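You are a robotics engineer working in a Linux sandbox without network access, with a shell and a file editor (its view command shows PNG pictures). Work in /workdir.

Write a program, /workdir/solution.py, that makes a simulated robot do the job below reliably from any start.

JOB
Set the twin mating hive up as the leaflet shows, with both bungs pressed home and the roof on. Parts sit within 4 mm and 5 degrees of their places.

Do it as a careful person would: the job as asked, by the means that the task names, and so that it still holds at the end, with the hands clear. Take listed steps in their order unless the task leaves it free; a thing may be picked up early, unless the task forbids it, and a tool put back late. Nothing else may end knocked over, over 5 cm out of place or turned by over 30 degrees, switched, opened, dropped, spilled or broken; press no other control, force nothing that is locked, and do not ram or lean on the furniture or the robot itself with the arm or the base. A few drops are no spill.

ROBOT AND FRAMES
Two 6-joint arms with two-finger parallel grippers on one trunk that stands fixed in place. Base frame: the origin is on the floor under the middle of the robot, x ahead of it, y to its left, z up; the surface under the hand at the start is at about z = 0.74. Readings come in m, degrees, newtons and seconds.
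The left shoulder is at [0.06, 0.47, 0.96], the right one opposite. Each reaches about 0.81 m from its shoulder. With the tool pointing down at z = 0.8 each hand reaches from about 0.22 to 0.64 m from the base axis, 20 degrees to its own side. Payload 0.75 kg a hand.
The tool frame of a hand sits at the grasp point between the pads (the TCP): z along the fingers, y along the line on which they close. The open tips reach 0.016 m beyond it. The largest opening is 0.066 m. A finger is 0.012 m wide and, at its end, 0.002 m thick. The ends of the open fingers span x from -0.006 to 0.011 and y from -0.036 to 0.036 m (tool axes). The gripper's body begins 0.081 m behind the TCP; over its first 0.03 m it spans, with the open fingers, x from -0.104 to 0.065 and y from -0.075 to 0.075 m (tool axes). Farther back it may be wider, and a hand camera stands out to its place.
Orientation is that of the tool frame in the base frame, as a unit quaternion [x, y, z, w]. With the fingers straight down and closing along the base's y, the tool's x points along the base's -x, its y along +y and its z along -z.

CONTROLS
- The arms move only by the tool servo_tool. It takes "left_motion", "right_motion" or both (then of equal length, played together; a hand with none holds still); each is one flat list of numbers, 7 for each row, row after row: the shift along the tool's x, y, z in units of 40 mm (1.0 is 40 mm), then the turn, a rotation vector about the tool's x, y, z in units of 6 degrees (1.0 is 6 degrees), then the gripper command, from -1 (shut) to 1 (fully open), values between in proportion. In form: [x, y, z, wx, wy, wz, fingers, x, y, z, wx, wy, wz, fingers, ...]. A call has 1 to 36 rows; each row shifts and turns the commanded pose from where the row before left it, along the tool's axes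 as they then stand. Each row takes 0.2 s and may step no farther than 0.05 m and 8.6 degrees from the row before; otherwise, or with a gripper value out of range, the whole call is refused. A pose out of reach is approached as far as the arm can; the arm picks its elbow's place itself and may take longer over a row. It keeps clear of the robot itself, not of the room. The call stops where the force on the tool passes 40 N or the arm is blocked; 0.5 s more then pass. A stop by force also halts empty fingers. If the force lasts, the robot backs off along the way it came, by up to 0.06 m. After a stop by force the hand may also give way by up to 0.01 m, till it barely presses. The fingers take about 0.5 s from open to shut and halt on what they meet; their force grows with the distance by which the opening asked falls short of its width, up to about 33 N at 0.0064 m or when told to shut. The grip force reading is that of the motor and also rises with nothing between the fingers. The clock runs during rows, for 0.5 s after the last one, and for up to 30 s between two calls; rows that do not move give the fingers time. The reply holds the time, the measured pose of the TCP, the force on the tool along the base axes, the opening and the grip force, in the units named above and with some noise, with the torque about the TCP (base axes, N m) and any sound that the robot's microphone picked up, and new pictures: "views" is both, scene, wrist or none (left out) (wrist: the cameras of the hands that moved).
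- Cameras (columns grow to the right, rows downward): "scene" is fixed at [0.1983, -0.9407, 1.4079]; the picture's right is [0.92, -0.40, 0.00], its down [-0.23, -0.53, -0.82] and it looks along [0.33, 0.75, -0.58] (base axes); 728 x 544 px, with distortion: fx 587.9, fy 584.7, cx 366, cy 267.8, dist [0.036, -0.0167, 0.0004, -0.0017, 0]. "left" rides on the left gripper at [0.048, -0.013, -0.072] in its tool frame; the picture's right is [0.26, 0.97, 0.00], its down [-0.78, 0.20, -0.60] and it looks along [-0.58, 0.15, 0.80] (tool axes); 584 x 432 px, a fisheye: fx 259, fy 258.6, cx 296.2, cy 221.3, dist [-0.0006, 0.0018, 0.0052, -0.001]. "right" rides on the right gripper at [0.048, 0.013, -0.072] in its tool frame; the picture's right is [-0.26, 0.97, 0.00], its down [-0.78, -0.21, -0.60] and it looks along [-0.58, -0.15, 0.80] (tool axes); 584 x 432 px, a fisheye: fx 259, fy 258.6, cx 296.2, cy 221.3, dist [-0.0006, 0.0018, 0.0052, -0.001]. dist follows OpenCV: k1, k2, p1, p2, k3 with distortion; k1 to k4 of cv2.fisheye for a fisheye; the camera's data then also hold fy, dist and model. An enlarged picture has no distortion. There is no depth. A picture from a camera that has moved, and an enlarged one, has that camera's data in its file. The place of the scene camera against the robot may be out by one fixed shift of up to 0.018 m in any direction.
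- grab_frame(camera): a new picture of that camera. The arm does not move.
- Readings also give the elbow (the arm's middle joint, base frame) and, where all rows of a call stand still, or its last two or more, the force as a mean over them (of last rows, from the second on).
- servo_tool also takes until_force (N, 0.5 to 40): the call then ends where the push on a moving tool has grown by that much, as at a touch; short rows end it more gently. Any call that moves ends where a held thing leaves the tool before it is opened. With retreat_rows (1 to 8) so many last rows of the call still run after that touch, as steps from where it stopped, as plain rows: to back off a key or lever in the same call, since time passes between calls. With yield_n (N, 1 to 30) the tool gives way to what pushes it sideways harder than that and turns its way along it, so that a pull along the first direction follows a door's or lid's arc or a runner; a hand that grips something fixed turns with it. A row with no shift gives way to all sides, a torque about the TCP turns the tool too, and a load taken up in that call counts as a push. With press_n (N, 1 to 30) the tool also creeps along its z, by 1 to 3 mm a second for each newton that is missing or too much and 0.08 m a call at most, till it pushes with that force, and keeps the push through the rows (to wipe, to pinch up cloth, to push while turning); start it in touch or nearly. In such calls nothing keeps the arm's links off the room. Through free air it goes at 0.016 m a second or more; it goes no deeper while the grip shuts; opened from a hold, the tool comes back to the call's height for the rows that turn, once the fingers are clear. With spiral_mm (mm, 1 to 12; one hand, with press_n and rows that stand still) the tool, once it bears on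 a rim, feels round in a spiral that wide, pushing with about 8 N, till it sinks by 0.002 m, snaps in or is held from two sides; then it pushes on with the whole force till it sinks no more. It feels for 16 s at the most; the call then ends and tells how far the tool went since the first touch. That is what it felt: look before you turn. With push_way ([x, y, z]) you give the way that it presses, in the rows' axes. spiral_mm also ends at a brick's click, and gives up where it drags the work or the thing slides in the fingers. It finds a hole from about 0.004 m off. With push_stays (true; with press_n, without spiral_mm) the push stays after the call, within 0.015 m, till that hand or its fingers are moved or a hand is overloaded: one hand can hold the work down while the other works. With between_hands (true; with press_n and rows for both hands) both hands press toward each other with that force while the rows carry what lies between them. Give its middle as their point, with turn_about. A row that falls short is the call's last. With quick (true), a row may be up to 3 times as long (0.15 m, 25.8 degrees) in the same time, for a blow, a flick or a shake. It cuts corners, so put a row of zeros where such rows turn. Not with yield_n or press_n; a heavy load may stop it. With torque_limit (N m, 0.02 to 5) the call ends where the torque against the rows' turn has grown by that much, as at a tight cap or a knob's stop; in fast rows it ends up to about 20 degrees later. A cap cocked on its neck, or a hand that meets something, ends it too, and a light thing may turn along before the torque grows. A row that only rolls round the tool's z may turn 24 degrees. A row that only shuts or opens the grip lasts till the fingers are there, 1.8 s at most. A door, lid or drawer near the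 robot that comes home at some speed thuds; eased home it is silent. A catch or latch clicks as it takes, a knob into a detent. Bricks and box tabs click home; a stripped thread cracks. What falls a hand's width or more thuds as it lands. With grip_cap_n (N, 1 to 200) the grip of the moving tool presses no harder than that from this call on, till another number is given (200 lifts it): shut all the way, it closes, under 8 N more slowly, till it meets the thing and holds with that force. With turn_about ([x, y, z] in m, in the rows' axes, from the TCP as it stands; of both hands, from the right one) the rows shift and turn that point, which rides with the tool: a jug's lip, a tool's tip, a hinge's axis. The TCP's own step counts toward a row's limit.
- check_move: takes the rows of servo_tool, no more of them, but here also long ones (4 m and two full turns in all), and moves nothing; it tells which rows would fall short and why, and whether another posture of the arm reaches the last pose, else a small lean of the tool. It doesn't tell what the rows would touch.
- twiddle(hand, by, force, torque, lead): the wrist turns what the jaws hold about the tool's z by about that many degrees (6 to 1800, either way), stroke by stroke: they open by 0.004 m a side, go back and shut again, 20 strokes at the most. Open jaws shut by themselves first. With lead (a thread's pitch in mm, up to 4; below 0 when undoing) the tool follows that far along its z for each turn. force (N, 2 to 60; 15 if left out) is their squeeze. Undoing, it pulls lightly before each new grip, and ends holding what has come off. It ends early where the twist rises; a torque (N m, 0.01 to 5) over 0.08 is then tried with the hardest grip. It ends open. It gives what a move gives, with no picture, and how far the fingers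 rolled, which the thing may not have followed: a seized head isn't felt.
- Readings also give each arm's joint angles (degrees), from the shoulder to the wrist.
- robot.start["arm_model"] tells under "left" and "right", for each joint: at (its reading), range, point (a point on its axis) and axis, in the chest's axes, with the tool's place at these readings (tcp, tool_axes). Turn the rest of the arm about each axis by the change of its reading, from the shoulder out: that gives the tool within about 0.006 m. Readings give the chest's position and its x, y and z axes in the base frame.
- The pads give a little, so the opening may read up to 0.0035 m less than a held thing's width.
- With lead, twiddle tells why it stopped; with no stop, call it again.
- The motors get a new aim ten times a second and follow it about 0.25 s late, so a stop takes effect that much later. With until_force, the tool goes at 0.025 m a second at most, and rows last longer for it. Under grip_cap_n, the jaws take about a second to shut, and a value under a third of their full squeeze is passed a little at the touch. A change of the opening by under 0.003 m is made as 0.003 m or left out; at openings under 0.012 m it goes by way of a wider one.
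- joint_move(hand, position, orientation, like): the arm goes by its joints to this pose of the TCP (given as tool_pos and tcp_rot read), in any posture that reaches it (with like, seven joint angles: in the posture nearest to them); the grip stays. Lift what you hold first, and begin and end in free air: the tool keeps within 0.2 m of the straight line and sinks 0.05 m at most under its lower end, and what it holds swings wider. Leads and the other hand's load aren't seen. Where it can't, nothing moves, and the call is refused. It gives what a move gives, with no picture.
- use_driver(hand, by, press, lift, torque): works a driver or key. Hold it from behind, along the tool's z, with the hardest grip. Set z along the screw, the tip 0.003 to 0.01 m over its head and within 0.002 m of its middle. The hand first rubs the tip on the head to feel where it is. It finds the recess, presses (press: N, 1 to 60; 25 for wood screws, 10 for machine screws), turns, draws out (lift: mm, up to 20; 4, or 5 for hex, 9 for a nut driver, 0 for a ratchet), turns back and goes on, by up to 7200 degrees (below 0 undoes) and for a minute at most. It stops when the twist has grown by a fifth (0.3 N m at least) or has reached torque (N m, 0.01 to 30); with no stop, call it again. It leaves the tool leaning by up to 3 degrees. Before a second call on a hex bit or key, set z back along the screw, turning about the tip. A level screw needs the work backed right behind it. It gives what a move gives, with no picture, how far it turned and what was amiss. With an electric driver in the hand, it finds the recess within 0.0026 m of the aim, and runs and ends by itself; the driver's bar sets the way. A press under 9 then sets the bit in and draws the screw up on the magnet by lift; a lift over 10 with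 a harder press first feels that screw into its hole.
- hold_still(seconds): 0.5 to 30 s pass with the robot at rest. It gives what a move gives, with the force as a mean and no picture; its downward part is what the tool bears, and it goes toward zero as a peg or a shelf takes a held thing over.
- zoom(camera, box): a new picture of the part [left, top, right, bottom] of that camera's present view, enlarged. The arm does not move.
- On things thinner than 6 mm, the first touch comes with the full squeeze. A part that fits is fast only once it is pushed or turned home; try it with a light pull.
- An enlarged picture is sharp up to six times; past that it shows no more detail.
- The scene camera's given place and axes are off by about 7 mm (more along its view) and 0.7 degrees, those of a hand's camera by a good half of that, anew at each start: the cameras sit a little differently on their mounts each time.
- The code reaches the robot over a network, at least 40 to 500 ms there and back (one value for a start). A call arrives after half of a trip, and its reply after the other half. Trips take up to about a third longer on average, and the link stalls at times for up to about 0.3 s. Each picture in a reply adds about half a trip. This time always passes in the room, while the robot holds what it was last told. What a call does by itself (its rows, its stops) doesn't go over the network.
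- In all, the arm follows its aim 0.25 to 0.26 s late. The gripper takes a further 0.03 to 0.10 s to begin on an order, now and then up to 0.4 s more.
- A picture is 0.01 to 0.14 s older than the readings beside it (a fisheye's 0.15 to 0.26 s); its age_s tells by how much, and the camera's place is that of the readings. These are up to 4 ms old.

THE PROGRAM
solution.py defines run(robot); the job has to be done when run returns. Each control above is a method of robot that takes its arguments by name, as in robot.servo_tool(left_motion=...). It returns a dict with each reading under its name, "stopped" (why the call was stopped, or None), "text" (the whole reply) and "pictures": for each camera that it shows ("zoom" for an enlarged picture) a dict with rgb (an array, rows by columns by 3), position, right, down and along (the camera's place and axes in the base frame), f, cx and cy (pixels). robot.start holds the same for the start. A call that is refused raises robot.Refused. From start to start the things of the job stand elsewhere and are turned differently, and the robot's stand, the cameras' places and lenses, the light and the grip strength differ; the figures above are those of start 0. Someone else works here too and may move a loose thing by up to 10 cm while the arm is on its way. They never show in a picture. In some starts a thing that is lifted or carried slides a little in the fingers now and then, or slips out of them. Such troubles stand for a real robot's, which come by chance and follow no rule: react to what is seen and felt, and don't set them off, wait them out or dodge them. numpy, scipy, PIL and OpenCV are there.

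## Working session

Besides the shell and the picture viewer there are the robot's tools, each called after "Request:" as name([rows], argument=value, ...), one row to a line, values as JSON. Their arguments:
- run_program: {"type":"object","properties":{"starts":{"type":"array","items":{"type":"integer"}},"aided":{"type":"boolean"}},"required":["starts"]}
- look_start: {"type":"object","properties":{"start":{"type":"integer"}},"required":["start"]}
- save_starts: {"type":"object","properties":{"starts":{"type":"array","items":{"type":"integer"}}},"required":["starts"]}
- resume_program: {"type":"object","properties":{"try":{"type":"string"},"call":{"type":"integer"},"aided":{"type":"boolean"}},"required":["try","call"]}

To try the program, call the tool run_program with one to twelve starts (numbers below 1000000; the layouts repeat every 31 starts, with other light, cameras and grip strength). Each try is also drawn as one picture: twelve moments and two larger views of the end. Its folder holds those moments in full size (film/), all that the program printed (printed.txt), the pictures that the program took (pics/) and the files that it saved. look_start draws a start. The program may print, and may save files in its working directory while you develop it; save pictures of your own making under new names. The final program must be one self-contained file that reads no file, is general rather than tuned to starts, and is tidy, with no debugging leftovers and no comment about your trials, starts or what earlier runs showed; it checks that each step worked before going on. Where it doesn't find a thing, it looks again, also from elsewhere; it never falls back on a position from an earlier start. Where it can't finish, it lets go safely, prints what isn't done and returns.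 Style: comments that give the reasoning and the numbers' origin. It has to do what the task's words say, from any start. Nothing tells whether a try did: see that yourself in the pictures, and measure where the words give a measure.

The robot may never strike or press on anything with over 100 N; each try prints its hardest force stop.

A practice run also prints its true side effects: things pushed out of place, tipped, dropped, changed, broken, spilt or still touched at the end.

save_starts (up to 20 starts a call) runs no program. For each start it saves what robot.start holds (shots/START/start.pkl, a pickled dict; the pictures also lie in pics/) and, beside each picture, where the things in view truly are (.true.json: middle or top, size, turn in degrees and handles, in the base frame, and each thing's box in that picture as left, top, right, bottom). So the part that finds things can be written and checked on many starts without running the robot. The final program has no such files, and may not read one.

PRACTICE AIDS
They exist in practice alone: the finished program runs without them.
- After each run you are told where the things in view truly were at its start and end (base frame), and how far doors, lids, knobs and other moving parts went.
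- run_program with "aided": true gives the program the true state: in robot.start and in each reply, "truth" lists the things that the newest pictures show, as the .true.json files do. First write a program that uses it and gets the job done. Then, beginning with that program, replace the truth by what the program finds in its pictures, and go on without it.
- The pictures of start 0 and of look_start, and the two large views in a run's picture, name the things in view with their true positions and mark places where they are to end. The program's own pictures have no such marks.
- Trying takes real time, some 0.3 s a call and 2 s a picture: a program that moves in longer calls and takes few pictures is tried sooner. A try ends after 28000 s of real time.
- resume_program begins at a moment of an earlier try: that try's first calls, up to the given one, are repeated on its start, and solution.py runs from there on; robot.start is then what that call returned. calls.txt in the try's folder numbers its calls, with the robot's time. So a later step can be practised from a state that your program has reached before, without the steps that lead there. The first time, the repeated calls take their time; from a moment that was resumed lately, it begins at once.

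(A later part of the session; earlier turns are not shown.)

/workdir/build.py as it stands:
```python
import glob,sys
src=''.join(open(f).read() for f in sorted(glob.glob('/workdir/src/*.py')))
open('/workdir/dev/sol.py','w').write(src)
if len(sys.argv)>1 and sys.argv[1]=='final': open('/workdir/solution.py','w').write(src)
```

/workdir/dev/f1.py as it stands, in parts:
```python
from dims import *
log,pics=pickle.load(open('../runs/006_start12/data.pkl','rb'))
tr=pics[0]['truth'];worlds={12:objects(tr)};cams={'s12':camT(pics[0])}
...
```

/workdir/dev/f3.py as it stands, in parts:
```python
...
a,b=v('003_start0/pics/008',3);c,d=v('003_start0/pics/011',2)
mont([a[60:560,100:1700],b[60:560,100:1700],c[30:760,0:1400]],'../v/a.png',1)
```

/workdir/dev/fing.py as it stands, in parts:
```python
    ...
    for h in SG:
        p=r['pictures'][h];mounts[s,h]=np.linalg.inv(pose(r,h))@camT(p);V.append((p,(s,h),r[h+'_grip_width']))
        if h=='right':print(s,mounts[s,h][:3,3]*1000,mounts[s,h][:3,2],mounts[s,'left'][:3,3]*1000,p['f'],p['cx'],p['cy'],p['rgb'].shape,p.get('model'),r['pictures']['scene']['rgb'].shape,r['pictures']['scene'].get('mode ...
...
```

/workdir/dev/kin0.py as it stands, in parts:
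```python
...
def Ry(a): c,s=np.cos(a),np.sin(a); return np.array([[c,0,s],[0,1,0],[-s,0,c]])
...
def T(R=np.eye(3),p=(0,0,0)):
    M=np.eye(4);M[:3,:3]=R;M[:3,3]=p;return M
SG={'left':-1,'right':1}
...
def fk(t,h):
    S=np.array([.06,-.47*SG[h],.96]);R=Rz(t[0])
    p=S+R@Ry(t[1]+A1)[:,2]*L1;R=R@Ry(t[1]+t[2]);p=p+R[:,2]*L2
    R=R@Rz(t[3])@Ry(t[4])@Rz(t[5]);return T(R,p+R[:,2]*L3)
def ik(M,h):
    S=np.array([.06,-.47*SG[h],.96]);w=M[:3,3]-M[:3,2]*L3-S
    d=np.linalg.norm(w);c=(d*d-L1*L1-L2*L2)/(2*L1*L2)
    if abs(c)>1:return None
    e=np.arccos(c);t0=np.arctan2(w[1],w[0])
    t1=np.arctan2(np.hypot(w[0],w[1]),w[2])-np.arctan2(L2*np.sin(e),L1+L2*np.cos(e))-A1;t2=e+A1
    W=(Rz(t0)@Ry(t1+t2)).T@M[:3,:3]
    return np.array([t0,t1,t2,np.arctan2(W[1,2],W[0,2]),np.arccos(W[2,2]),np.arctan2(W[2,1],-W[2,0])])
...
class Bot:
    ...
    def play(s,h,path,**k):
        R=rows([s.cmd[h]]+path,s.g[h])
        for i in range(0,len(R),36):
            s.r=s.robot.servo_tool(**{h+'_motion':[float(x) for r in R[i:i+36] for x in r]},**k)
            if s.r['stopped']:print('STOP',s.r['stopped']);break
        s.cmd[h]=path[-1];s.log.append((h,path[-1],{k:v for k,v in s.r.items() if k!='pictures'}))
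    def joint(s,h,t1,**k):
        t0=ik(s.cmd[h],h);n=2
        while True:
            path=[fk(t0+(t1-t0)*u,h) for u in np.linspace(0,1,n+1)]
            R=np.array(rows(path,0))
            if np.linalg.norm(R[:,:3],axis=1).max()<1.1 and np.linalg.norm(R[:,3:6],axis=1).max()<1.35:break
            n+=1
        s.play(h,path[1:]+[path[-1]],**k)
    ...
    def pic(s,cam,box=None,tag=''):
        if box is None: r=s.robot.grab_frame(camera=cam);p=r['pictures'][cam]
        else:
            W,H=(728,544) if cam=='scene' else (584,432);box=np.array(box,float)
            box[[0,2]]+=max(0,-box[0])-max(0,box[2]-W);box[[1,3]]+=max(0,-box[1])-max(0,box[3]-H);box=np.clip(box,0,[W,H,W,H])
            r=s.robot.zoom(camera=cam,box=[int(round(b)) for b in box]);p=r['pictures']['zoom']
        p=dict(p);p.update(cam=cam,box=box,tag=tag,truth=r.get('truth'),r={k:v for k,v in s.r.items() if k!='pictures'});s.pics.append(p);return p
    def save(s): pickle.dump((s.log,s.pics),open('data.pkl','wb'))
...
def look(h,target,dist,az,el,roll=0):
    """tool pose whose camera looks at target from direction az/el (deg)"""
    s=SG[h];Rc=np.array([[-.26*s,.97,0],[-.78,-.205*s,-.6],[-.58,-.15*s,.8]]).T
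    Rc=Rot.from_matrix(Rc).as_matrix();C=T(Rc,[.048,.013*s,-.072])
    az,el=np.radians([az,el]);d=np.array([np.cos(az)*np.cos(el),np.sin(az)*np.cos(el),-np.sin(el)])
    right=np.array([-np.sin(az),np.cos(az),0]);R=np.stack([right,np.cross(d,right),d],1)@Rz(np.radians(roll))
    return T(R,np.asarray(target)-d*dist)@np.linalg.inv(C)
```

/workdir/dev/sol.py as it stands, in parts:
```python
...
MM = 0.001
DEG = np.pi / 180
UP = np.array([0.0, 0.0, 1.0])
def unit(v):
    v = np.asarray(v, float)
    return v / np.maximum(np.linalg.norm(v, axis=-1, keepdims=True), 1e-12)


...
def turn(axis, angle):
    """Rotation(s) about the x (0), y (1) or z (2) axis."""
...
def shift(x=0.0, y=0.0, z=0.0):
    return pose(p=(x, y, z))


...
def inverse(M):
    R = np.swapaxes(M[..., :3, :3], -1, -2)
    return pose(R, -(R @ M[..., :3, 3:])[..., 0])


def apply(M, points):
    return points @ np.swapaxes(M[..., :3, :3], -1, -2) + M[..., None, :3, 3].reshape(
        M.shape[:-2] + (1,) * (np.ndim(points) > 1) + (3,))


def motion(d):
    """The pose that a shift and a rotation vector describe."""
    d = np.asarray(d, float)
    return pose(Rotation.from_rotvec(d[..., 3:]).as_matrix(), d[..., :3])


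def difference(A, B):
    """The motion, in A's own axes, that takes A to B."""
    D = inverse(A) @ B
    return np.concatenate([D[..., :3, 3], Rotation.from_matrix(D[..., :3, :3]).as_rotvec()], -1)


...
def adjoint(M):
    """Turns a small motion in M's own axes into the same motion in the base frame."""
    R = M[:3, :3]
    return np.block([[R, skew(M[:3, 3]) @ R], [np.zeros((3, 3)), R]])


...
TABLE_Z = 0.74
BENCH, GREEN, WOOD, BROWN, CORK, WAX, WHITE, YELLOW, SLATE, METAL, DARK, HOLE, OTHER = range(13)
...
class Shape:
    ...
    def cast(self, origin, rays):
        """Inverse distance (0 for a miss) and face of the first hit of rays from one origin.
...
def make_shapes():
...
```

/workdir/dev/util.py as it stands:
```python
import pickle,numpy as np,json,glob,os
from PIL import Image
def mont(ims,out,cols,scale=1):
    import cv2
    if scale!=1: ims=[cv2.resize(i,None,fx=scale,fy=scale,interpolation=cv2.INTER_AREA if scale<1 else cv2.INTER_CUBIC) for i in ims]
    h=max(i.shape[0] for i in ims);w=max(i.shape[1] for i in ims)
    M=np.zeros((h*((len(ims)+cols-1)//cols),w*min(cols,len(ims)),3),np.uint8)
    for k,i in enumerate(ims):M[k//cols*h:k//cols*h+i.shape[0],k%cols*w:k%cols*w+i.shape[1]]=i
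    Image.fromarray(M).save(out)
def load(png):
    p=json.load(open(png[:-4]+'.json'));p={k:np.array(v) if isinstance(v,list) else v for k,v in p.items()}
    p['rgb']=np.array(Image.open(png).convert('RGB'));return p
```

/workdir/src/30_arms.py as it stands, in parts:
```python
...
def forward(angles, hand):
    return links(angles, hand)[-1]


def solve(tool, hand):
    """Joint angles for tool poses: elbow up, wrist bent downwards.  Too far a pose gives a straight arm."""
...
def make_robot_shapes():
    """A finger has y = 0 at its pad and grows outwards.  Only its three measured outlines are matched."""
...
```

```bash
cd /workdir && cat > src/40_belief.py <<'EOF'


# ---------------------------------------------------------------------------------------------
# What is believed about the world: one Kalman filter over the cameras, the hands and the things.
# Every picture tells only where a thing lies as seen from a camera; the filter shares that out.
# ---------------------------------------------------------------------------------------------

def spread(shift_mm, turn_deg):
    """A covariance from standard deviations, each one number or one for each axis."""
    return np.diag(np.r_[np.ones(3) * shift_mm * MM, np.ones(3) * turn_deg * DEG] ** 2)


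class Node:
    """A pose relative to a parent node, or to the base, with its six places in the filter."""

    def __init__(self, parent, local, first, shape):
        self.parent, self.local, self.shape = parent, local, shape
        self.index = slice(first, first + 6)


class Belief:
    def __init__(self):
        self.nodes, self.cov = {}, np.zeros((0, 0))

    def add(self, name, parent, local, cov, shape=None):
        """Sets a node anew, forgetting all that tied it to the others."""
        if name in self.nodes:
            first = self.nodes[name].index.start
        else:
            first, self.cov = len(self.cov), np.pad(self.cov, (0, 6))
        node = self.nodes[name] = Node(parent, local, first, shape)
        self.cov[node.index], self.cov[:, node.index] = 0, 0
        self.cov[node.index, node.index] = cov

    def pose(self, name):
        if name is None:
            return np.eye(4)
        node = self.nodes[name]
        return self.pose(node.parent) @ node.local

    def slope(self, name):
        """How the filter's errors move a node, as a small motion in the base frame."""
        if name is None:
            return np.zeros((6, len(self.cov)))
        node = self.nodes[name]
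        J = self.slope(node.parent)
        J[:, node.index] = adjoint(self.pose(name))
        return J

    def relative(self, name, frame):
        """A node's pose in another's frame, and how the filter's errors move it in its own axes."""
        M = self.pose(name)
        return inverse(self.pose(frame)) @ M, adjoint(inverse(M)) @ (self.slope(name) - self.slope(frame))

    def doubt(self, name, frame):
        H = self.relative(name, frame)[1]
        return H @ self.cov @ H.T

    def update(self, H, surprise, noise):
        gain = np.linalg.solve(H @ self.cov @ H.T + noise, H @ self.cov).T
        rest = np.eye(len(self.cov)) - gain @ H
        self.cov = rest @ self.cov @ rest.T + gain @ noise @ gain.T
        step = gain @ surprise
        for node in self.nodes.values():
            node.local = node.local @ motion(step[node.index])

    def loosen(self, name, cov):
        index = self.nodes[name].index
        self.cov[index, index] += cov

    def attach(self, name, parent):
        """Hands a node over to another parent without moving it."""
        node = self.nodes[name]
        node.local, H = self.relative(name, parent)
        change = np.eye(len(self.cov))
        change[node.index] = H
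        node.parent, self.cov = parent, change @ self.cov @ change.T
EOF
cat > src/50_vision.py <<'EOF'


# ---------------------------------------------------------------------------------------------
# Seeing.  A thing's edges are drawn into the picture where they are expected; along a line across
# each of them the program looks for the change of colour that the shapes predict there.
# ---------------------------------------------------------------------------------------------

# Each paint's mean brightness, red against green and yellow against blue, all as logarithms and
# relative to the bench: a camera's colour cast drops out of such differences.
TINTS = np.array([
    (0.00, 0.00, 0.00), (0.05, -0.48, -0.07), (0.40, -0.17, 0.17), (-0.10, -0.05, 0.05), (0.05, -0.05, 0.10),
    (0.00, -0.15, 0.40), (0.50, -0.33, -0.20), (0.35, -0.12, 0.60), (0.25, -0.40, -0.33), (-0.10, -0.38, -0.20),
    (-0.45, -0.34, -0.22), (-0.40, -0.10, -0.05), (0.00, -0.30, -0.10)])
TINT_AXES = np.array([(1 / 3, 1 / 3, 1 / 3), (1, -1, 0), (0.5, 0.5, -1)], np.float32)
NO_EDGE = np.log(0.1)       # one edge point in ten fails to show even where the pose is right


class Picture:
    """An enlarged picture, which is a pinhole view with its camera's own axes."""

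    def __init__(self, data, camera):
        self.camera, self.f = camera, data["f"]
        self.middle = np.array([data["cx"], data["cy"]]) - 0.5
        self.rgb = cv2.GaussianBlur(data["rgb"].astype(np.float32), (0, 0), 0.7)
        self.size = np.array(self.rgb.shape[1::-1])

    def project(self, points):
        return self.middle + self.f * points[..., :2] / np.maximum(points[..., 2:], 1e-3)

    def rays(self, pixels):
        return np.concatenate([(pixels - self.middle) / self.f, np.ones_like(pixels[..., :1])], -1)

    def inside(self, pixels, margin=3):
        return ((pixels > margin) & (pixels < self.size - 1 - margin)).all(-1)

    def colours(self, pixels):
        return cv2.remap(self.rgb, pixels.astype(np.float32), None, cv2.INTER_LINEAR, borderMode=cv2.BORDER_REPLICATE)


def tint(rgb):
    return np.log(rgb + 1) @ TINT_AXES.T


def trace(bodies, view, rays):
    """Depth, body (-1 for the bench), paint and normal where rays from a camera first hit."""
    near = np.maximum(rays @ view[2, :3] / (TABLE_Z - view[2, 3]), 1e-3)
    body, normal = np.full(len(rays), -1), np.tile(UP, (len(rays), 1))
    paint = np.where(near > 0.4, BENCH, OTHER)
    directions = unit(rays)
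    for index, (shape, M) in enumerate(bodies):
        back = inverse(M) @ view
        centre = (shape.centre - back[:3, 3]) @ back[:3, :3]
        beyond = centre @ centre - shape.radius ** 2
        close = np.flatnonzero(directions @ centre > (np.sqrt(beyond) if beyond > 0 else -np.inf))
        if len(close):
            hit, face = shape.cast(back[:3, 3], rays[close] @ back[:3, :3].T)
            first = hit > near[close]
            close, face = close[first], face[first]
            near[close], body[close], paint[close] = hit[first], index, shape.paints[face]
            normal[close] = shape.normals[face] @ M[:3, :3].T
    return 1 / near, body, paint, normal


def density(x, sigma):
    return np.exp(-0.5 * ((x / sigma) ** 2).sum(-1)) / np.prod(np.sqrt(2 * np.pi) * sigma, axis=-1)


class Outline:
    """The visible edge points of a shape that lies at `seen` in the camera's frame."""

    def __init__(self, picture, shape, seen, view, others, most=450):
        self.picture, self.seen = picture, seen
        points, tangents = apply(seen, shape.points), shape.tangents @ seen[:3, :3].T
        pixels = picture.project(points)
        along = picture.project(points + tangents * MM) - pixels
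        # A point every three pixels is enough, and fewer where the thing fills the picture.
        rank = shape.ranks * 3 / np.clip(np.linalg.norm(along, axis=1), 1e-6, 3)
        keep = np.flatnonzero(picture.inside(pixels, 5) & (points[:, 2] > 0.015) & (rank < 1))
        keep = keep[np.argsort(rank[keep])[:5 * most]]
        bodies = [(shape, view @ seen)] + others
        across = unit(along[:, ::-1] * [-1, 1])
        depth = np.maximum(*(trace(bodies, view, picture.rays(pixels[keep] + side * 0.02 * across[keep]))[0]
                             for side in (-1, 1)))
        keep = keep[depth > points[keep, 2] - 0.4 * MM][:2 * most]
        (depth_a, body_a, paint_a, normal_a), (depth_b, body_b, paint_b, normal_b) = (
            trace(bodies, view, picture.rays(pixels[keep] + side * 1.5 * across[keep])) for side in (-1, 1))
        own_depth, slack = points[keep, 2], 2 * MM + 8 * points[keep, 2] / picture.f
        shows = (paint_a != paint_b) | ((normal_a * normal_b).sum(1) < 0.8) | (abs(depth_a - depth_b) > slack)
        covered = ((body_a != 0) & (depth_a < own_depth - slack)) | ((body_b != 0) & (depth_b < own_depth - slack))
        good = np.flatnonzero(shows & ~covered)[:most]
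        keep = keep[good]
        self.paints = np.stack([paint_a[good], paint_b[good]], 1)
        self.pixels, self.across, self.count = pixels[keep], across[keep], len(keep)
        self.pixel_size = points[keep, 2] / picture.f
        # How far each point moves across its edge for a small motion of the thing.
        pull = np.c_[self.across, -(self.across * picture.rays(self.pixels)[:, :2]).sum(1)] / self.pixel_size[:, None]
        pull = pull @ seen[:3, :3]
        self.slopes = np.c_[pull, np.cross(shape.points[keep], pull)]

    def search(self, reach, kept=6):
        """Finds the likeliest edges on each line: their offsets, and the log odds that they are the thing's."""
        steps = np.arange(-reach - 3, reach + 4.0)
        line = self.pixels[:, None] + self.across[:, None] * steps[:, None]
        beside = 1.5 * self.across[:, None, ::-1] * [-1, 1]
        rgb = sum(self.picture.colours(line + side * beside) for side in (-1, 0, 1)) / 3
        strength = np.linalg.norm(rgb[:, 3:-1] - rgb[:, 1:-3], axis=2)
        before, at, after = strength[:, :-2], strength[:, 1:-1], strength[:, 2:]
        rows, columns = np.nonzero((at > before) & (at >= after) & (at > 2) & self.picture.inside(line[:, 3:-3]))
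        before, at, after = before[rows, columns], at[rows, columns], after[rows, columns]
        change = tint(rgb[rows, columns + 5]) - tint(rgb[rows, columns + 1])
        expected = (TINTS[self.paints[:, 1]] - TINTS[self.paints[:, 0]])[rows]
        # Shading changes brightness much and hue little; blur and haze may halve a contrast.
        sigma = np.array([0.22, 0.025, 0.035]) + 0.25 * abs(expected)
        sigma[(self.paints == OTHER).any(1)[rows]] = 0.4, 0.2, 0.2
        clutter = 0.6 * density(change, np.array([0.04, 0.015, 0.02])) + 0.4 * density(change, np.array([0.3, 0.15, 0.15]))
        odds, offsets = np.full((2, self.count, 2 * reach + 1), NO_EDGE)
        odds[rows, columns] = np.minimum(np.log(0.1 + density(change - 0.8 * expected, sigma) / (clutter + 0.05)), 3)
        offsets[rows, columns] = columns - reach + 0.5 * (before - after) / (before - 2 * at + after)
        best = np.argsort(-odds, axis=1)[:, :kept]
        self.offsets, self.odds = np.take_along_axis(offsets, best, 1), np.take_along_axis(odds, best, 1)

    def nearest(self, moves, blur):
        """For points moved across their edges (lines by cases): each one's score and edge."""
        scores = self.odds[:, None] - 0.5 * ((self.offsets[:, None] - moves[..., None]) / blur) ** 2
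        return np.maximum(scores.max(2), NO_EDGE), np.take_along_axis(self.offsets, scores.argmax(2), 1)

    def share(self):
        """The weight of one point: neighbours on an edge err together, so they count as fewer."""
        return min(0.25, 40 / self.count)

    def climb(self, root, start, tries, rng):
        """The best pose within a prior, from many first guesses at once.

        Poses are in the prior's own units: root turns them into motions.  The outline was drawn at
        start.  Edges attract from far at first and from ever nearer later.
        """
        slopes = self.slopes @ root
        width = np.sqrt((slopes ** 2).sum(1).mean() + ((slopes @ start) ** 2).mean())
        reach = int(np.clip(3 * width + 2, 4, 130))
        self.search(reach, 4 + reach // 10)
        guesses = np.vstack([start, rng.normal(size=(tries, 6)) * 1.2])
        products = (slopes[:, :, None] * slopes[:, None]).reshape(-1, 36)
        lines, grid = np.arange(self.count)[:, None], np.arange(-reach, reach + 1.0)
        for blur in np.geomspace(max(width / 5, 1), max(width / 25, 0.6), 4):
            table, targets = self.nearest(np.tile(grid, (self.count, 1)), blur)
            for _ in range(3):
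                cells = np.clip(np.rint(slopes @ (guesses - start).T).astype(int) + reach, 0, 2 * reach)
                scores = table[lines, cells]
                weights = (1 - np.exp(NO_EDGE - scores)).T * self.share() / blur ** 2
                total = self.share() * scores.sum(0) - 0.5 * (guesses ** 2).sum(1)
                pulls = (weights * (targets[lines, cells].T + slopes @ start)) @ slopes
                guesses = np.linalg.solve((weights @ products).reshape(-1, 6, 6) + np.eye(6), pulls[..., None])[..., 0]
            guesses = guesses[np.argsort(-total)[:max(len(guesses) // 2, 1)]]
        return guesses[0], np.sqrt(((slopes @ (guesses[0] - start)) ** 2).mean())


class Match:
    """Where a thing is in a picture, given where it was expected (a pose and its covariance)."""

    def __init__(self, picture, shape, seen, cov, view, others, rng, rounds=4, tries=120):
        values, vectors = np.linalg.eigh(cov)
        root = vectors * np.sqrt(np.maximum(values, 1e-14))
        self.seen, self.count, self.support, self.score = seen, 0, 0.0, -np.inf
        self.picture, self.shape, self.view, self.others = picture, shape, view, others
        guess = np.zeros(6)
        for _ in range(rounds):
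            outline = Outline(picture, shape, seen @ motion(root @ guess), view, others, 300)
            if outline.count < 12:
                return
            guess, moved = outline.climb(root, guess, tries, rng)
            if moved < 2:
                break
        outline = Outline(picture, shape, seen @ motion(root @ guess), view, others)
        if outline.count < 12:
            return
        outline.search(5, 3)
        slopes, start = outline.slopes @ root, guess
        for blur in (1.0, 0.7, 0.5, 0.5, 0.4, 0.4):
            # The shapes are true to about 0.15 mm, which shows in the closest pictures.
            noise = np.hypot(blur, 0.15 * MM / outline.pixel_size)
            scores, targets = (a[:, 0] for a in outline.nearest((slopes @ (guess - start))[:, None], noise[:, None, None]))
            weights = (1 - np.exp(NO_EDGE - scores)) * outline.share() / noise ** 2
            guess = np.linalg.solve(slopes.T * weights @ slopes + np.eye(6), (weights * (targets + slopes @ start)) @ slopes)
        self.outline, self.scores = outline, scores
        self.seen, self.count, self.support = outline.seen @ motion(root @ (guess - start)), outline.count, np.mean(scores > -0.5)
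        self.score, self.surprise = scores.mean(), np.linalg.norm(guess)
        # What the edges alone say, as a measurement of the motion from the expected pose.
        information = outline.slopes.T * weights @ outline.slopes + np.linalg.inv(spread(200, 200))
        self.noise = np.linalg.inv(information)
        self.motion = root @ start + self.noise @ ((weights * targets) @ outline.slopes)
EOF
python build.py && cat > dev/vt.py <<'EOF'
"""dev helpers for vision tests"""
import sys;sys.path.insert(0,'/workdir/dev')
import pickle,time
from sol import *
import sol
from util import mont
np.set_printoptions(precision=2,suppress=True,linewidth=170)
SH=make_shapes();RS=make_robot_shapes()
NM={'twin mating hive':'hive','divider':'divider','mini frame':'frame','mini feeder':'feeder','inner cover':'cover','mating hive roof':'roof','queen guard slide':'slide','cork bung':'bung'}
def true_things(truth,fixed=True):
    o=[]
    for t in truth:
        k=NM.get(t['name'])
        if not k: continue
        c=np.array(t['centre'],float);R=turn(2,t['yaw']*DEG)
        if k=='slide':
            R=R@turn(0,t['tilt']*DEG);o.append((k,pose(R,c-R@[0,-.012,.0275])));continue
        c[2]=t['foot_top_z'][0]
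        if k=='hive':c+=R@[0,.01,0]
        o.append((k,pose(R,c)))
        if k=='divider' and fixed:
            o+=[('divider stand',pose(p=c-[0,0,.008])),('rack',pose(p=c+[.175,-.067,-.008])),('slide stand',pose(p=c+[-.025,-.557,-.008]))]
    return o
def given(p): return pose(Rotation.from_matrix(np.array([p['right'],p['down'],p['along']]).T).as_matrix(),p['position'])
def angles_of(r,h):
    q=np.radians(r[h+'_joint angles']);s=SIDE[h];return np.array([s*q[0],q[1],q[3],s*q[4],q[5],s*q[6]])
def fingers(T,w): return [(RS[s],T@shift(y=s*w/2)) for s in(-1,1)]
def draw(pic,ms,sc=1):
    im=cv2.resize(np.clip(pic.rgb*1.25,0,255).astype(np.uint8),None,fx=sc,fy=sc,interpolation=cv2.INTER_CUBIC)
    for m in ms:
        if not m.count:continue
        o=m.outline;px=o.pixels+o.across*(o.slopes@difference(o.seen,m.seen))[:,None]
        for p,s in zip(px,m.scores):
            x,y=np.rint((p+.5)*sc-.5).astype(int);im[y:y+2,x:x+2]=(0,255,255) if s>-.5 else (255,0,255)
    return im
EOF
cat > dev/t1.py <<'EOF'
from vt import *
L,P=pickle.load(open('../runs/006_start12/data.pkl','rb'))
TH=true_things(P[0]['truth']);rng=np.random.default_rng(0);ims=[];out=[]
for i,p in enumerate(P):
    if p['tag'] not in('hive','channel'):continue
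    h=p['cam'];pic=Picture(p,h);V=given(p);q=angles_of(p['r'],h);T=forward(q,h)
    j=[k for k,_ in TH].index('hive');M=TH[j][1]
    others=[(SH[k],X) for n,(k,X) in enumerate(TH) if n!=j]+fingers(T,p['r'][h+'_grip_width'])
    A=adjoint(inverse(M)@T);cov=A@spread(10,3.5)@A.T
    t=time.time();m=Match(pic,SH['hive'],inverse(V)@M,cov,V,others,rng)
    Vt=M@inverse(m.seen);Tt=Vt@inverse(V)@T;d=difference(T,Tt)
    print(i,h,m.count,'sup %.2f sc %.2f'%(m.support,m.score),'t %.2f'%(time.time()-t),d[:3]/MM,d[3:]/DEG,np.degrees(q).round())
    ims.append(draw(pic,[m]));out.append((h,q,T,Tt,inverse(T)@V))
mont(ims[::2][:9],'../v/a.png',3)
pickle.dump(out,open('t1.pkl','wb'))
EOF
cd dev && python t1.py
```

```text
13 left 450 sup 0.51 sc 0.00 t 0.07 [ 0.73 -3.31  3.43] [-2.14 -0.95  2.16] [-54.  36.  35.  -1. 110.  -9.]
14 left 450 sup 0.50 sc -0.08 t 0.07 [-0.48 -0.26  1.13] [-1.9   0.09  2.59] [-48.  29.  59.   0.  90.  11.]
15 left 450 sup 0.66 sc 0.68 t 0.07 [-0.06  0.85  3.53] [-2.02  0.24  3.33] [-43.  28.  68.  -2.  77.  32.]
16 left 450 sup 0.49 sc -0.11 t 0.07 [ 0.6  -4.82  2.25] [-2.19 -1.13  3.69] [-54.  19.  90.   7.  56.  -7.]
17 left 450 sup 0.72 sc 0.96 t 0.07 [0.34 1.77 4.8 ] [-1.43  1.09  3.44] [-34.  30.  67. -10.  74.  62.]
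18 left 450 sup 0.49 sc -0.05 t 0.07 [-1.48 -1.52 -0.57] [-1.7  -0.13  2.15] [-57.  52.  15.  15. 118.  15.]
19 left 450 sup 0.48 sc -0.09 t 0.07 [-1.35 -1.04 -0.49] [-1.72 -0.1   2.06] [-57.  52.  15.  15. 118.  15.]
20 left 450 sup 0.56 sc 0.22 t 0.07 [-0.56 -1.78  2.53] [-2.81 -0.57  2.04] [-64.  40.  36.  30. 112.  32.]
24 right 450 sup 0.53 sc -0.06 t 0.07 [-0.16  6.56 -4.25] [ 0.27  2.35 -1.06] [45. 14. 70.  1. 97.  0.]
25 right 450 sup 0.50 sc -0.06 t 0.07 [ 2.29  6.09 -2.61] [-0.3   2.   -1.24] [ 39.  14.  82.   1.  82. -20.]
26 right 450 sup 0.44 sc -0.35 t 0.07 [-1.09 -0.83 -2.2 ] [ 0.66  1.9  -0.89] [48. 24. 63.  1. 94. 21.]
27 right 450 sup 0.65 sc 0.66 t 0.08 [ 2.66  7.   -0.91] [-0.62  1.38 -1.46] [ 32.  16.  87.   5.  71. -46.]
28 right 450 sup 0.39 sc -0.61 t 0.08 [3.26 6.58 0.63] [ 0.75  1.62 -1.38] [ 43.   5. 109.  -1.  48.  -9.]
29 right 450 sup 0.65 sc 0.58 t 0.07 [ 1.9   7.73 -0.13] [-1.13  0.62 -1.39] [ 23.  21.  81.  13.  71. -78.]
30 right 450 sup 0.43 sc -0.36 t 0.07 [ 1.03  5.93 -2.58] [ 0.58  2.02 -0.99] [37. 18. 76. 15. 85.  9.]
31 right 450 sup 0.56 sc 0.18 t 0.07 [ 1.47  4.77 -2.41] [-0.55  2.12 -1.53] [ 50.  20.  70. -14.  92. -18.]
32 right 450 sup 0.49 sc -0.14 t 0.07 [ 0.49  6.11 -3.36] [ 0.37  2.18 -1.15] [44. 15. 70.  0. 97. -3.]
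```

View /workdir/v/a.png

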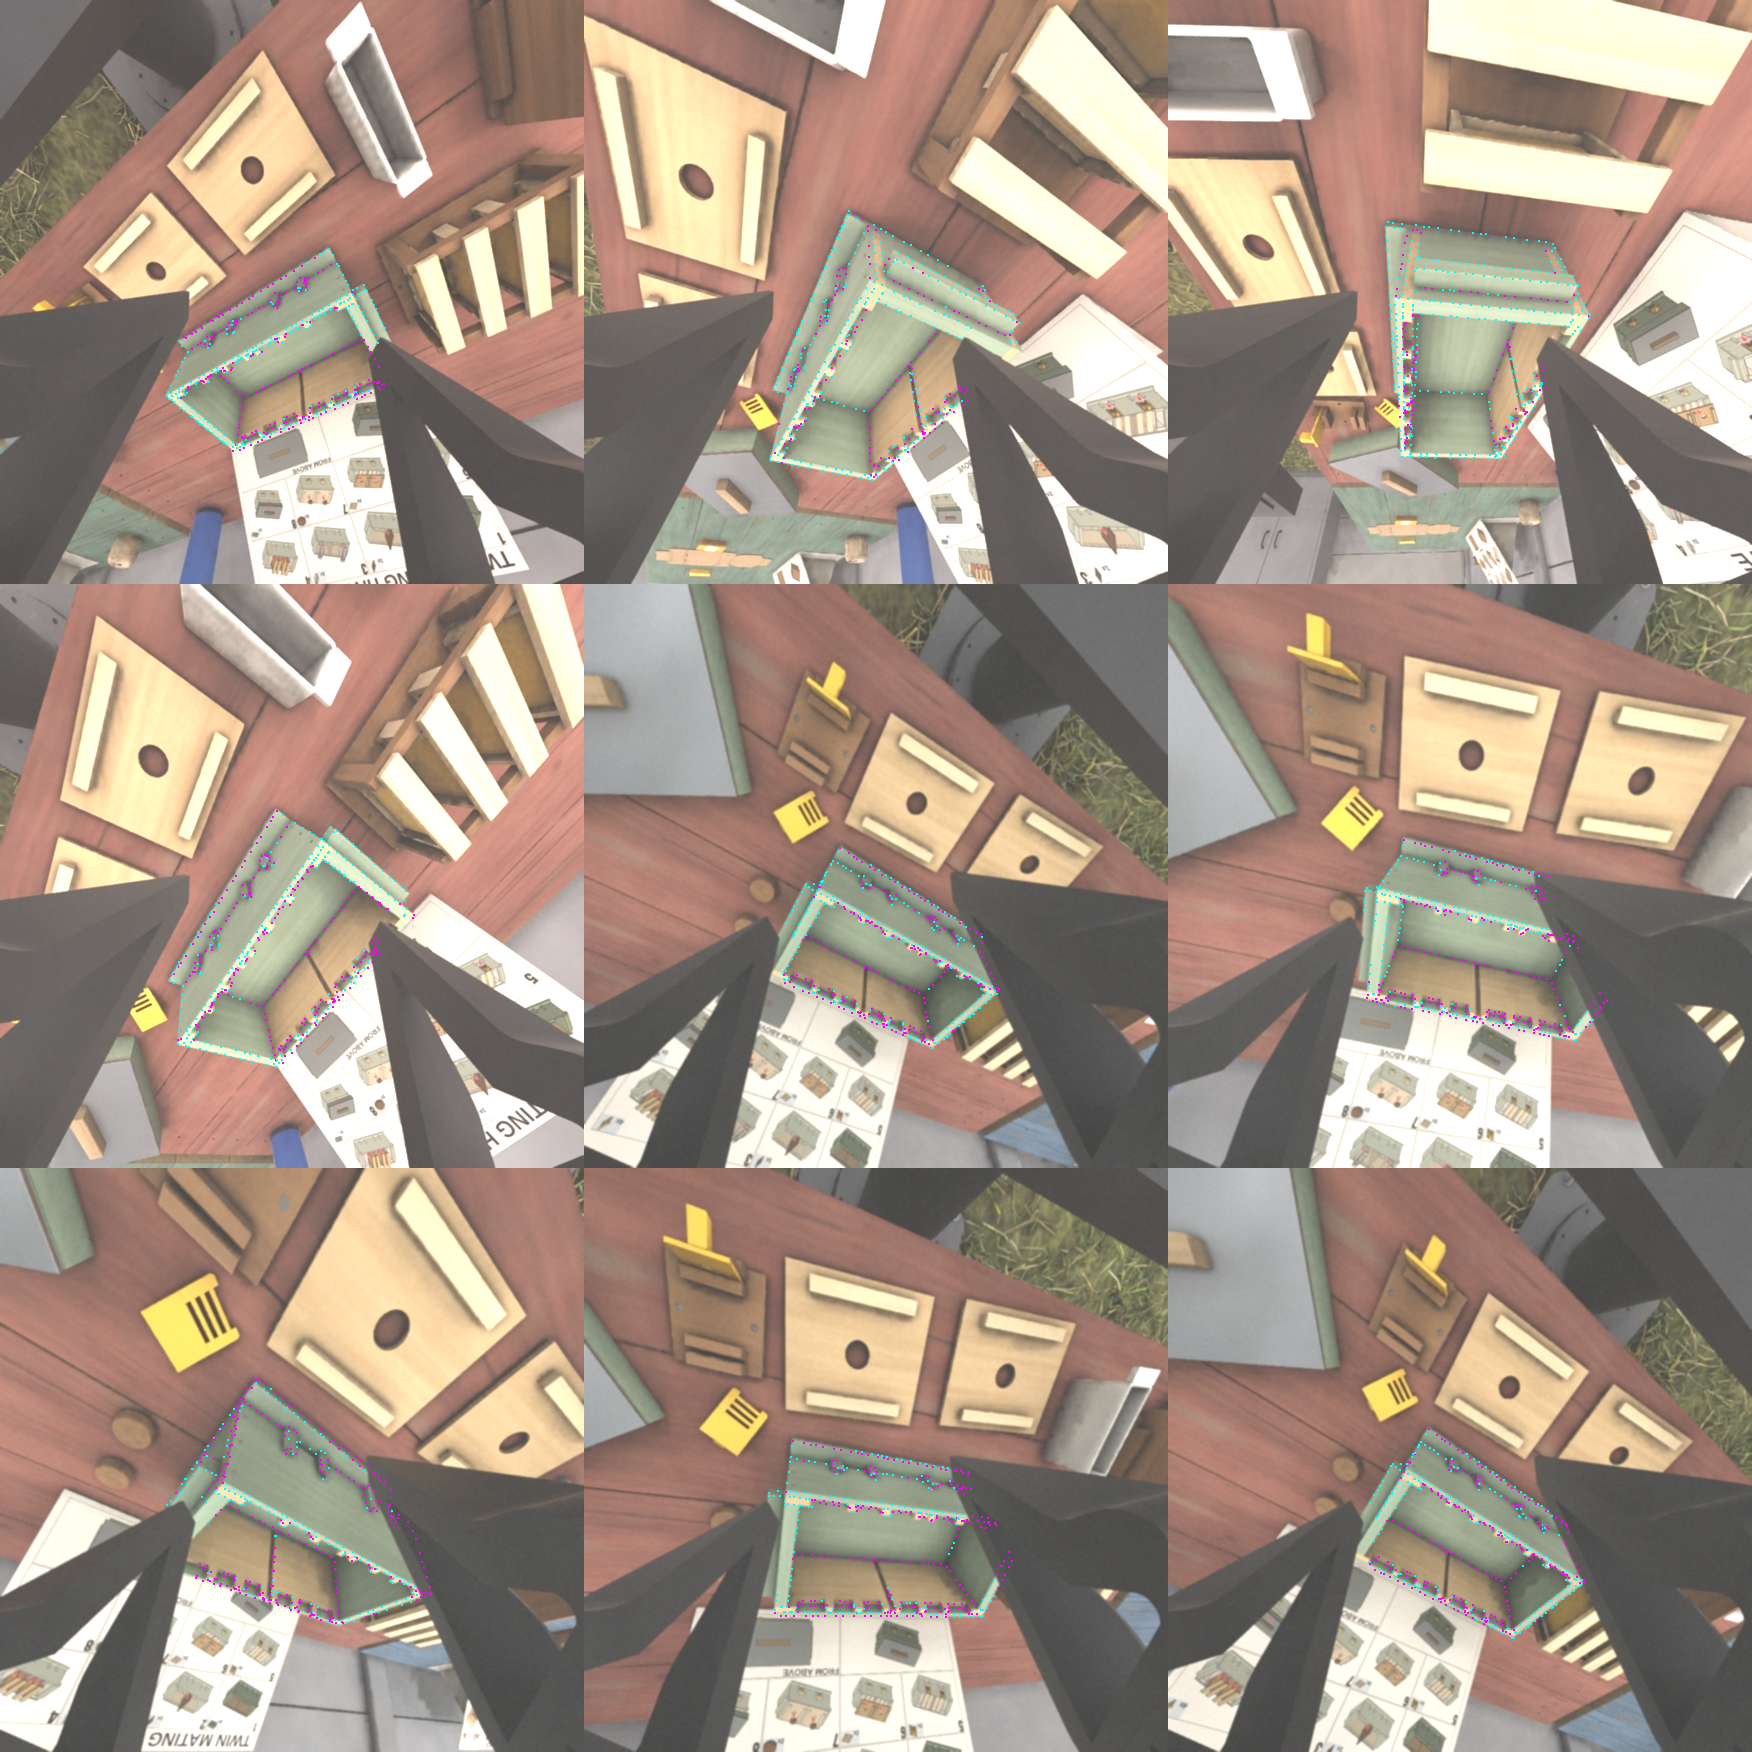

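```bash
cd /workdir && cat > solution.py <<'EOF'
import sys;sys.path.insert(0,'/workdir/dev')
from kin0 import *
import sol
def run(robot):
    b=Bot(robot);rng=np.random.default_rng(int(robot.start['pictures']['scene']['f']*10))
    park={h:np.radians([-70*SG[h],-20,110,0,70,0]) for h in SG}
    for h in SG: b.joint(h,park[h])
    p=b.pic('scene');tr=p['truth'];b.pic('scene',[0,0,728,544],'all')
    t=[t for t in tr if t['name']=='twin mating hive'][0];c=np.array(t['centre'])
    for h in SG:
        s=SG[h];n=0
        while n<22:
            tgt=np.array([rng.uniform(.33,.56),-s*rng.uniform(-.05,.35),.76])
            M=look(h,tgt,rng.uniform(.26,.36),s*rng.uniform(-70,130),rng.uniform(35,88),rng.uniform(-40,40));q=ik(M,h)
            if q is None or M[2,3]<.94 or M[0,3]>.56 or M[2,2]>-.5 or (q<sol.LOWEST).any() or (q>sol.HIGHEST).any() or abs(q[3])>1.6:continue
            q0=ik(b.cmd[h],h)
            if min(fk(q0+(q-q0)*u,h)[2,3] for u in np.linspace(0,1,9))<.93:continue
            b.joint(h,q);b.pic(h,[76,0,516,400],'view');n+=1
        M=T(Ry(np.radians(150)),[c[0]-.03,c[1]-s*.1,.92]);q=ik(M,h);up=M.copy();up[2,3]=.97
        b.joint(h,ik(up,h));b.line(h,M);b.pic(h,[76,0,516,400],'step');b.log.append('steps')
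        for j in range(6):
            k=0
            for d in [1]*8+[-1]*16+[1]*8:
                q=q.copy();q[j]+=np.radians(.3)*d;b.play(h,[fk(q,h)]);k+=1
                if k%8==0:b.pic(h,[76,0,516,400],'step')
        b.log.append('end')
        b.line(h,up);b.joint(h,park[h])
    b.save()
EOF
```

```text
(no output)
```

Request:
run_program(starts=[8,13], aided=true)

```text
start 8: the program ran to its end; ended at 491 s after 534 calls; force stops 0; side effects: none; picture: runs/009_start8/film.png
truly, at the start (base frame, m): twin mating hive middle [0.505, 0.013, 0.797], turned -89.0 degrees; divider middle [0.355, 0.352, 0.8], turned 0.0 degrees; mini frame middle [0.53, 0.357, 0.799], turned 0.0 degrees; mini frame middle [0.53, 0.309, 0.799], turned 0.0 degrees; mini frame middle [0.53, 0.261, 0.799], turned 0.0 degrees; mini frame middle [0.53, 0.213, 0.799], turned 0.0 degrees; mini feeder middle [0.377, 0.255, 0.78], turned 135.0 degrees; queen guard slide middle [0.446, -0.255, 0.744], turned 53.0 degrees; inner cover middle [0.328, 0.08, 0.752], turned 2.0 degrees; mini feeder middle [0.483, 0.439, 0.78], turned -38.0 degrees; queen guard slide middle [0.633, -0.123, 0.744], turned 12.0 degrees; inner cover middle [0.31, -0.09, 0.752], turned 5.0 degrees; mating hive roof middle [0.401, -0.425, 0.775], turned 171.0 degrees; cork bung middle [0.454, -0.195, 0.749], turned 180.0 degrees; cork bung middle [0.713, -0.228, 0.749], turned -7.0 degrees
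truly, at the end (base frame, m): twin mating hive middle [0.505, 0.013, 0.797], turned -89.0 degrees; divider middle [0.355, 0.352, 0.8], turned 0.0 degrees; mini frame middle [0.53, 0.357, 0.799], turned 0.0 degrees; mini frame middle [0.53, 0.309, 0.799], turned 0.0 degrees; mini frame middle [0.53, 0.261, 0.799], turned 0.0 degrees; mini frame middle [0.53, 0.213, 0.799], turned 0.0 degrees; mini feeder middle [0.377, 0.255, 0.78], turned 135.0 degrees; queen guard slide middle [0.446, -0.255, 0.744], turned 53.0 degrees; inner cover middle [0.328, 0.08, 0.752], turned 2.0 degrees; mini feeder middle [0.483, 0.439, 0.78], turned -38.0 degrees; queen guard slide middle [0.633, -0.123, 0.744], turned 12.0 degrees; inner cover middle [0.31, -0.09, 0.752], turned 5.0 degrees; mating hive roof middle [0.401, -0.425, 0.775], turned 171.0 degrees; cork bung middle [0.454, -0.195, 0.749], turned 180.0 degrees; cork bung middle [0.713, -0.228, 0.749], turned -7.0 degrees; comb section middle [0.319, 1.022, 0.794], turned -89.0 degrees

start 13: the program ran to its end; ended at 561 s after 534 calls; force stops 0; side effects: none; picture: runs/009_start13/film.png
truly, at the start (base frame, m): twin mating hive middle [0.516, 0.002, 0.797], turned -89.0 degrees; divider middle [0.355, 0.352, 0.8], turned 0.0 degrees; mini frame middle [0.53, 0.357, 0.799], turned 0.0 degrees; mini frame middle [0.53, 0.309, 0.799], turned 0.0 degrees; mini frame middle [0.53, 0.261, 0.799], turned 0.0 degrees; mini frame middle [0.53, 0.213, 0.799], turned 0.0 degrees; mini feeder middle [0.335, 0.255, 0.78], turned -117.0 degrees; queen guard slide middle [0.271, -0.253, 0.752], turned -151.0 degrees; inner cover middle [0.339, 0.099, 0.752], turned 4.0 degrees; mini feeder middle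 [0.574, 0.434, 0.78], turned 30.0 degrees; queen guard slide middle [0.435, -0.2, 0.744], turned 82.0 degrees; inner cover middle [0.341, -0.083, 0.752], turned -12.0 degrees; mating hive roof middle [0.529, -0.409, 0.775], turned 40.0 degrees; cork bung middle [0.647, -0.21, 0.749], turned -137.0 degrees; cork bung middle [0.582, -0.197, 0.749], turned -154.0 degrees
truly, at the end (base frame, m): twin mating hive middle [0.516, 0.002, 0.797], turned -89.0 degrees; divider middle [0.355, 0.352, 0.8], turned 0.0 degrees; mini frame middle [0.53, 0.357, 0.799], turned 0.0 degrees; mini frame middle [0.53, 0.309, 0.799], turned 0.0 degrees; mini frame middle [0.53, 0.261, 0.799], turned 0.0 degrees; mini frame middle [0.53, 0.213, 0.799], turned 0.0 degrees; mini feeder middle [0.335, 0.255, 0.78], turned -117.0 degrees; queen guard slide middle [0.271, -0.253, 0.752], turned -151.0 degrees; inner cover middle [0.339, 0.099, 0.752], turned 4.0 degrees; mini feeder middle [0.574, 0.434, 0.78], turned 30.0 degrees; queen guard slide middle [0.435, -0.2, 0.744], turned 82.0 degrees; inner cover middle [0.341, -0.083, 0.752], turned -12.0 degrees; mating hive roof middle [0.529, -0.409, 0.775], turned 40.0 degrees; cork bung middle [0.647, -0.21, 0.749], turned -137.0 degrees; cork bung middle [0.582, -0.197, 0.749], turned -154.0 degrees; comb section middle [0.319, 1.022, 0.794], turned -89.0 degrees
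```

```bash
cd /workdir/dev && cat > t2.py <<'EOF'
from vt import *
import matplotlib
EOF
python t2.py 2>&1 | tail -1; cat > t2.py <<'EOF'
from vt import *
def rd(r,h): return pose(Rotation.from_quat(r[h+'_tcp_rot']).as_matrix(),r[h+'_tool_pos'])
for f in('009_start8','009_start13'):
    L,P=pickle.load(open(f'../runs/{f}/data.pkl','rb'))
    idx=[i for i,l in enumerate(L) if isinstance(l,str) and l=='steps']
    for i0 in idx[:2 if f.endswith('8') else 1]:
        h=L[i0+1][0];print(f,h,np.degrees(solve(L[i0-1][1],h)),L[i0-1][2][h+'_joint angles'],L[i0-1][2][h+'_tcp_rot'],L[i0-1][2][h+'_tool_pos'])
        for j in range(6):
            S=L[i0+j*32:i0+1+j*32+32];S[0]=L[i0-1] if j==0 else S[0]
            c=np.array([solve(l[1],h) for l in S]);r=np.array([solve(rd(l[2],h),h) for l in S])
            print(j,' '.join('%d'%round(x) for x in np.degrees(r[:,j]-c[0,j])*10),'| others moved',np.degrees(np.ptp(np.delete(r,j,1),axis=0)).round(1))
        print('dt',L[i0+5][2]['t']-L[i0+4][2]['t'])
EOF
python t2.py
```

```text
ModuleNotFoundError: No module named 'matplotlib'
009_start8 left [-48.56  28.26  81.85  28.18  52.53 -62.51] [48.3, 27.9, 0.0, 81.2, -27.6, 53.5, 61.9] [-0.003, 0.966, 0.0, 0.257] [0.476, 0.1145, 0.9257]
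0 2 3 5 8 12 16 18 22 23 23 20 17 14 12 9 6 3 -2 -3 -6 -9 -12 -15 -18 -21 -21 -18 -14 -12 -8 -6 -2 0 | others moved [0.5 0.6 0.6 0.8 0.7]
1 1 1 4 6 10 12 16 18 24 24 24 24 23 22 20 18 14 12 9 6 4 1 -2 -4 -10 -10 -10 -10 -10 -10 -7 -4 -3 | others moved [0.1 0.3 0.6 0.6 1.1]
2 -2 -2 1 5 6 11 13 16 18 18 18 14 11 8 7 2 1 -4 -5 -11 -12 -17 -18 -24 -26 -25 -25 -23 -19 -17 -12 -9 -3 | others moved [0.1 0.5 0.5 0.7 0.6]
3 -1 1 1 1 9 9 19 17 18 18 17 12 12 5 5 2 2 -6 -6 -9 -11 -14 -14 -21 -21 -21 -21 -21 -17 -15 -11 -6 -4 | others moved [0.1 0.2 0.3 0.5 0.9]
4 1 4 7 5 15 15 17 27 27 27 26 24 21 20 8 6 6 6 2 -3 -2 -10 -9 -16 -17 -17 -17 -15 -13 -10 -8 1 2 | others moved [0.1 0.2 0.5 0.5 0.6]
5 3 2 7 13 13 14 15 15 26 26 26 19 18 11 12 5 5 0 0 -7 -7 -12 -12 -17 -17 -17 -17 -11 -11 -8 -8 -3 0 | others moved [0.1 0.1 0.2 0.5 0.4]
dt 0.7999999999999972
009_start8 right [ 50.55  32.06  75.33 -27.83  55.8   62.99] [50.5, 31.8, 0.0, 74.5, -27.0, 56.4, 62.6] [0.004, 0.966, 0.005, 0.257] [0.4755, -0.0855, 0.9259]
0 -1 1 5 8 11 12 16 19 22 22 19 17 14 11 8 5 1 -2 -5 -9 -12 -14 -18 -20 -23 -23 -21 -18 -15 -11 -8 -6 -2 | others moved [0.4 0.8 0.6 0.8 0.6]
1 1 1 2 7 9 13 15 16 19 20 20 19 20 19 20 18 16 10 9 4 3 1 -5 -5 -11 -11 -11 -11 -11 -11 -10 -6 -2 | others moved [0.2 0.5 0.4 0.8 0.7]
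2 -1 -1 1 6 9 14 15 21 20 20 21 17 12 10 8 2 -1 -4 -8 -10 -12 -17 -21 -21 -25 -25 -22 -20 -20 -15 -9 -7 -5 | others moved [0.1 0.3 0.5 0.9 0.7]
3 8 8 10 10 14 16 21 24 25 25 25 20 20 15 15 10 7 7 0 1 -4 -10 -8 -14 -13 -13 -13 -10 -5 -5 -2 1 5 | others moved [0.1 0.2 0.4 0.4 0.9]
4 1 1 1 9 11 18 18 17 24 24 25 19 18 14 13 4 5 1 1 -7 -7 -14 -14 -22 -21 -22 -17 -15 -15 -11 -9 -4 -1 | others moved [0.1 0.2 0.4 0.5 0.6]
5 -2 3 3 6 7 15 15 14 21 20 16 16 11 6 6 2 -4 -4 -9 -9 -14 -19 -19 -23 -23 -23 -23 -17 -17 -12 -12 -8 0 | others moved [0.1 0.1 0.3 0.4 0.6]
dt 0.8000000000000114
009_start13 left [-48.45  31.22  76.79  27.43  54.33 -61.17] [48.5, 31.0, 0.0, 75.8, -27.1, 55.4, 60.7] [-0.001, 0.966, 0.0, 0.26] [0.4861, 0.1009, 0.9272]
0 -1 2 5 8 11 15 17 22 22 24 19 17 13 10 7 5 3 -1 -3 -7 -9 -13 -16 -19 -23 -23 -21 -17 -13 -11 -8 -5 -2 | others moved [0.6 1.  0.6 1.2 1. ]
1 3 2 6 6 10 12 18 21 24 24 24 24 24 24 24 21 19 16 13 8 6 0 -1 -4 -12 -12 -12 -13 -13 -11 -7 -5 -5 | others moved [0.3 0.6 0.5 1.1 0.7]
2 -1 -2 3 3 4 6 10 15 17 17 14 8 9 8 7 3 2 -3 -3 -9 -10 -16 -17 -20 -26 -24 -23 -22 -14 -13 -11 -8 -5 | others moved [0.1 0.8 0.6 0.9 0.8]
3 -3 -1 2 2 4 12 15 17 23 23 19 18 13 10 8 3 3 -1 -6 -6 -8 -14 -16 -16 -23 -23 -19 -18 -15 -12 -9 -6 -4 | others moved [0.1 0.2 0.6 1.  0.8]
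4 2 2 9 9 12 13 19 19 26 27 26 20 18 16 9 9 11 3 3 -1 -4 -12 -12 -16 -15 -16 -17 -18 -12 -9 -9 0 -1 | others moved [0.1 0.2 0.8 0.6 0.5]
5 2 4 8 8 9 15 18 20 27 28 23 19 19 11 11 7 8 2 -4 -6 -9 -12 -16 -17 -24 -18 -19 -13 -13 -9 -7 -1 0 | others moved [0.1 0.2 0.3 0.5 0.7]
dt 0.9000000000000057
```

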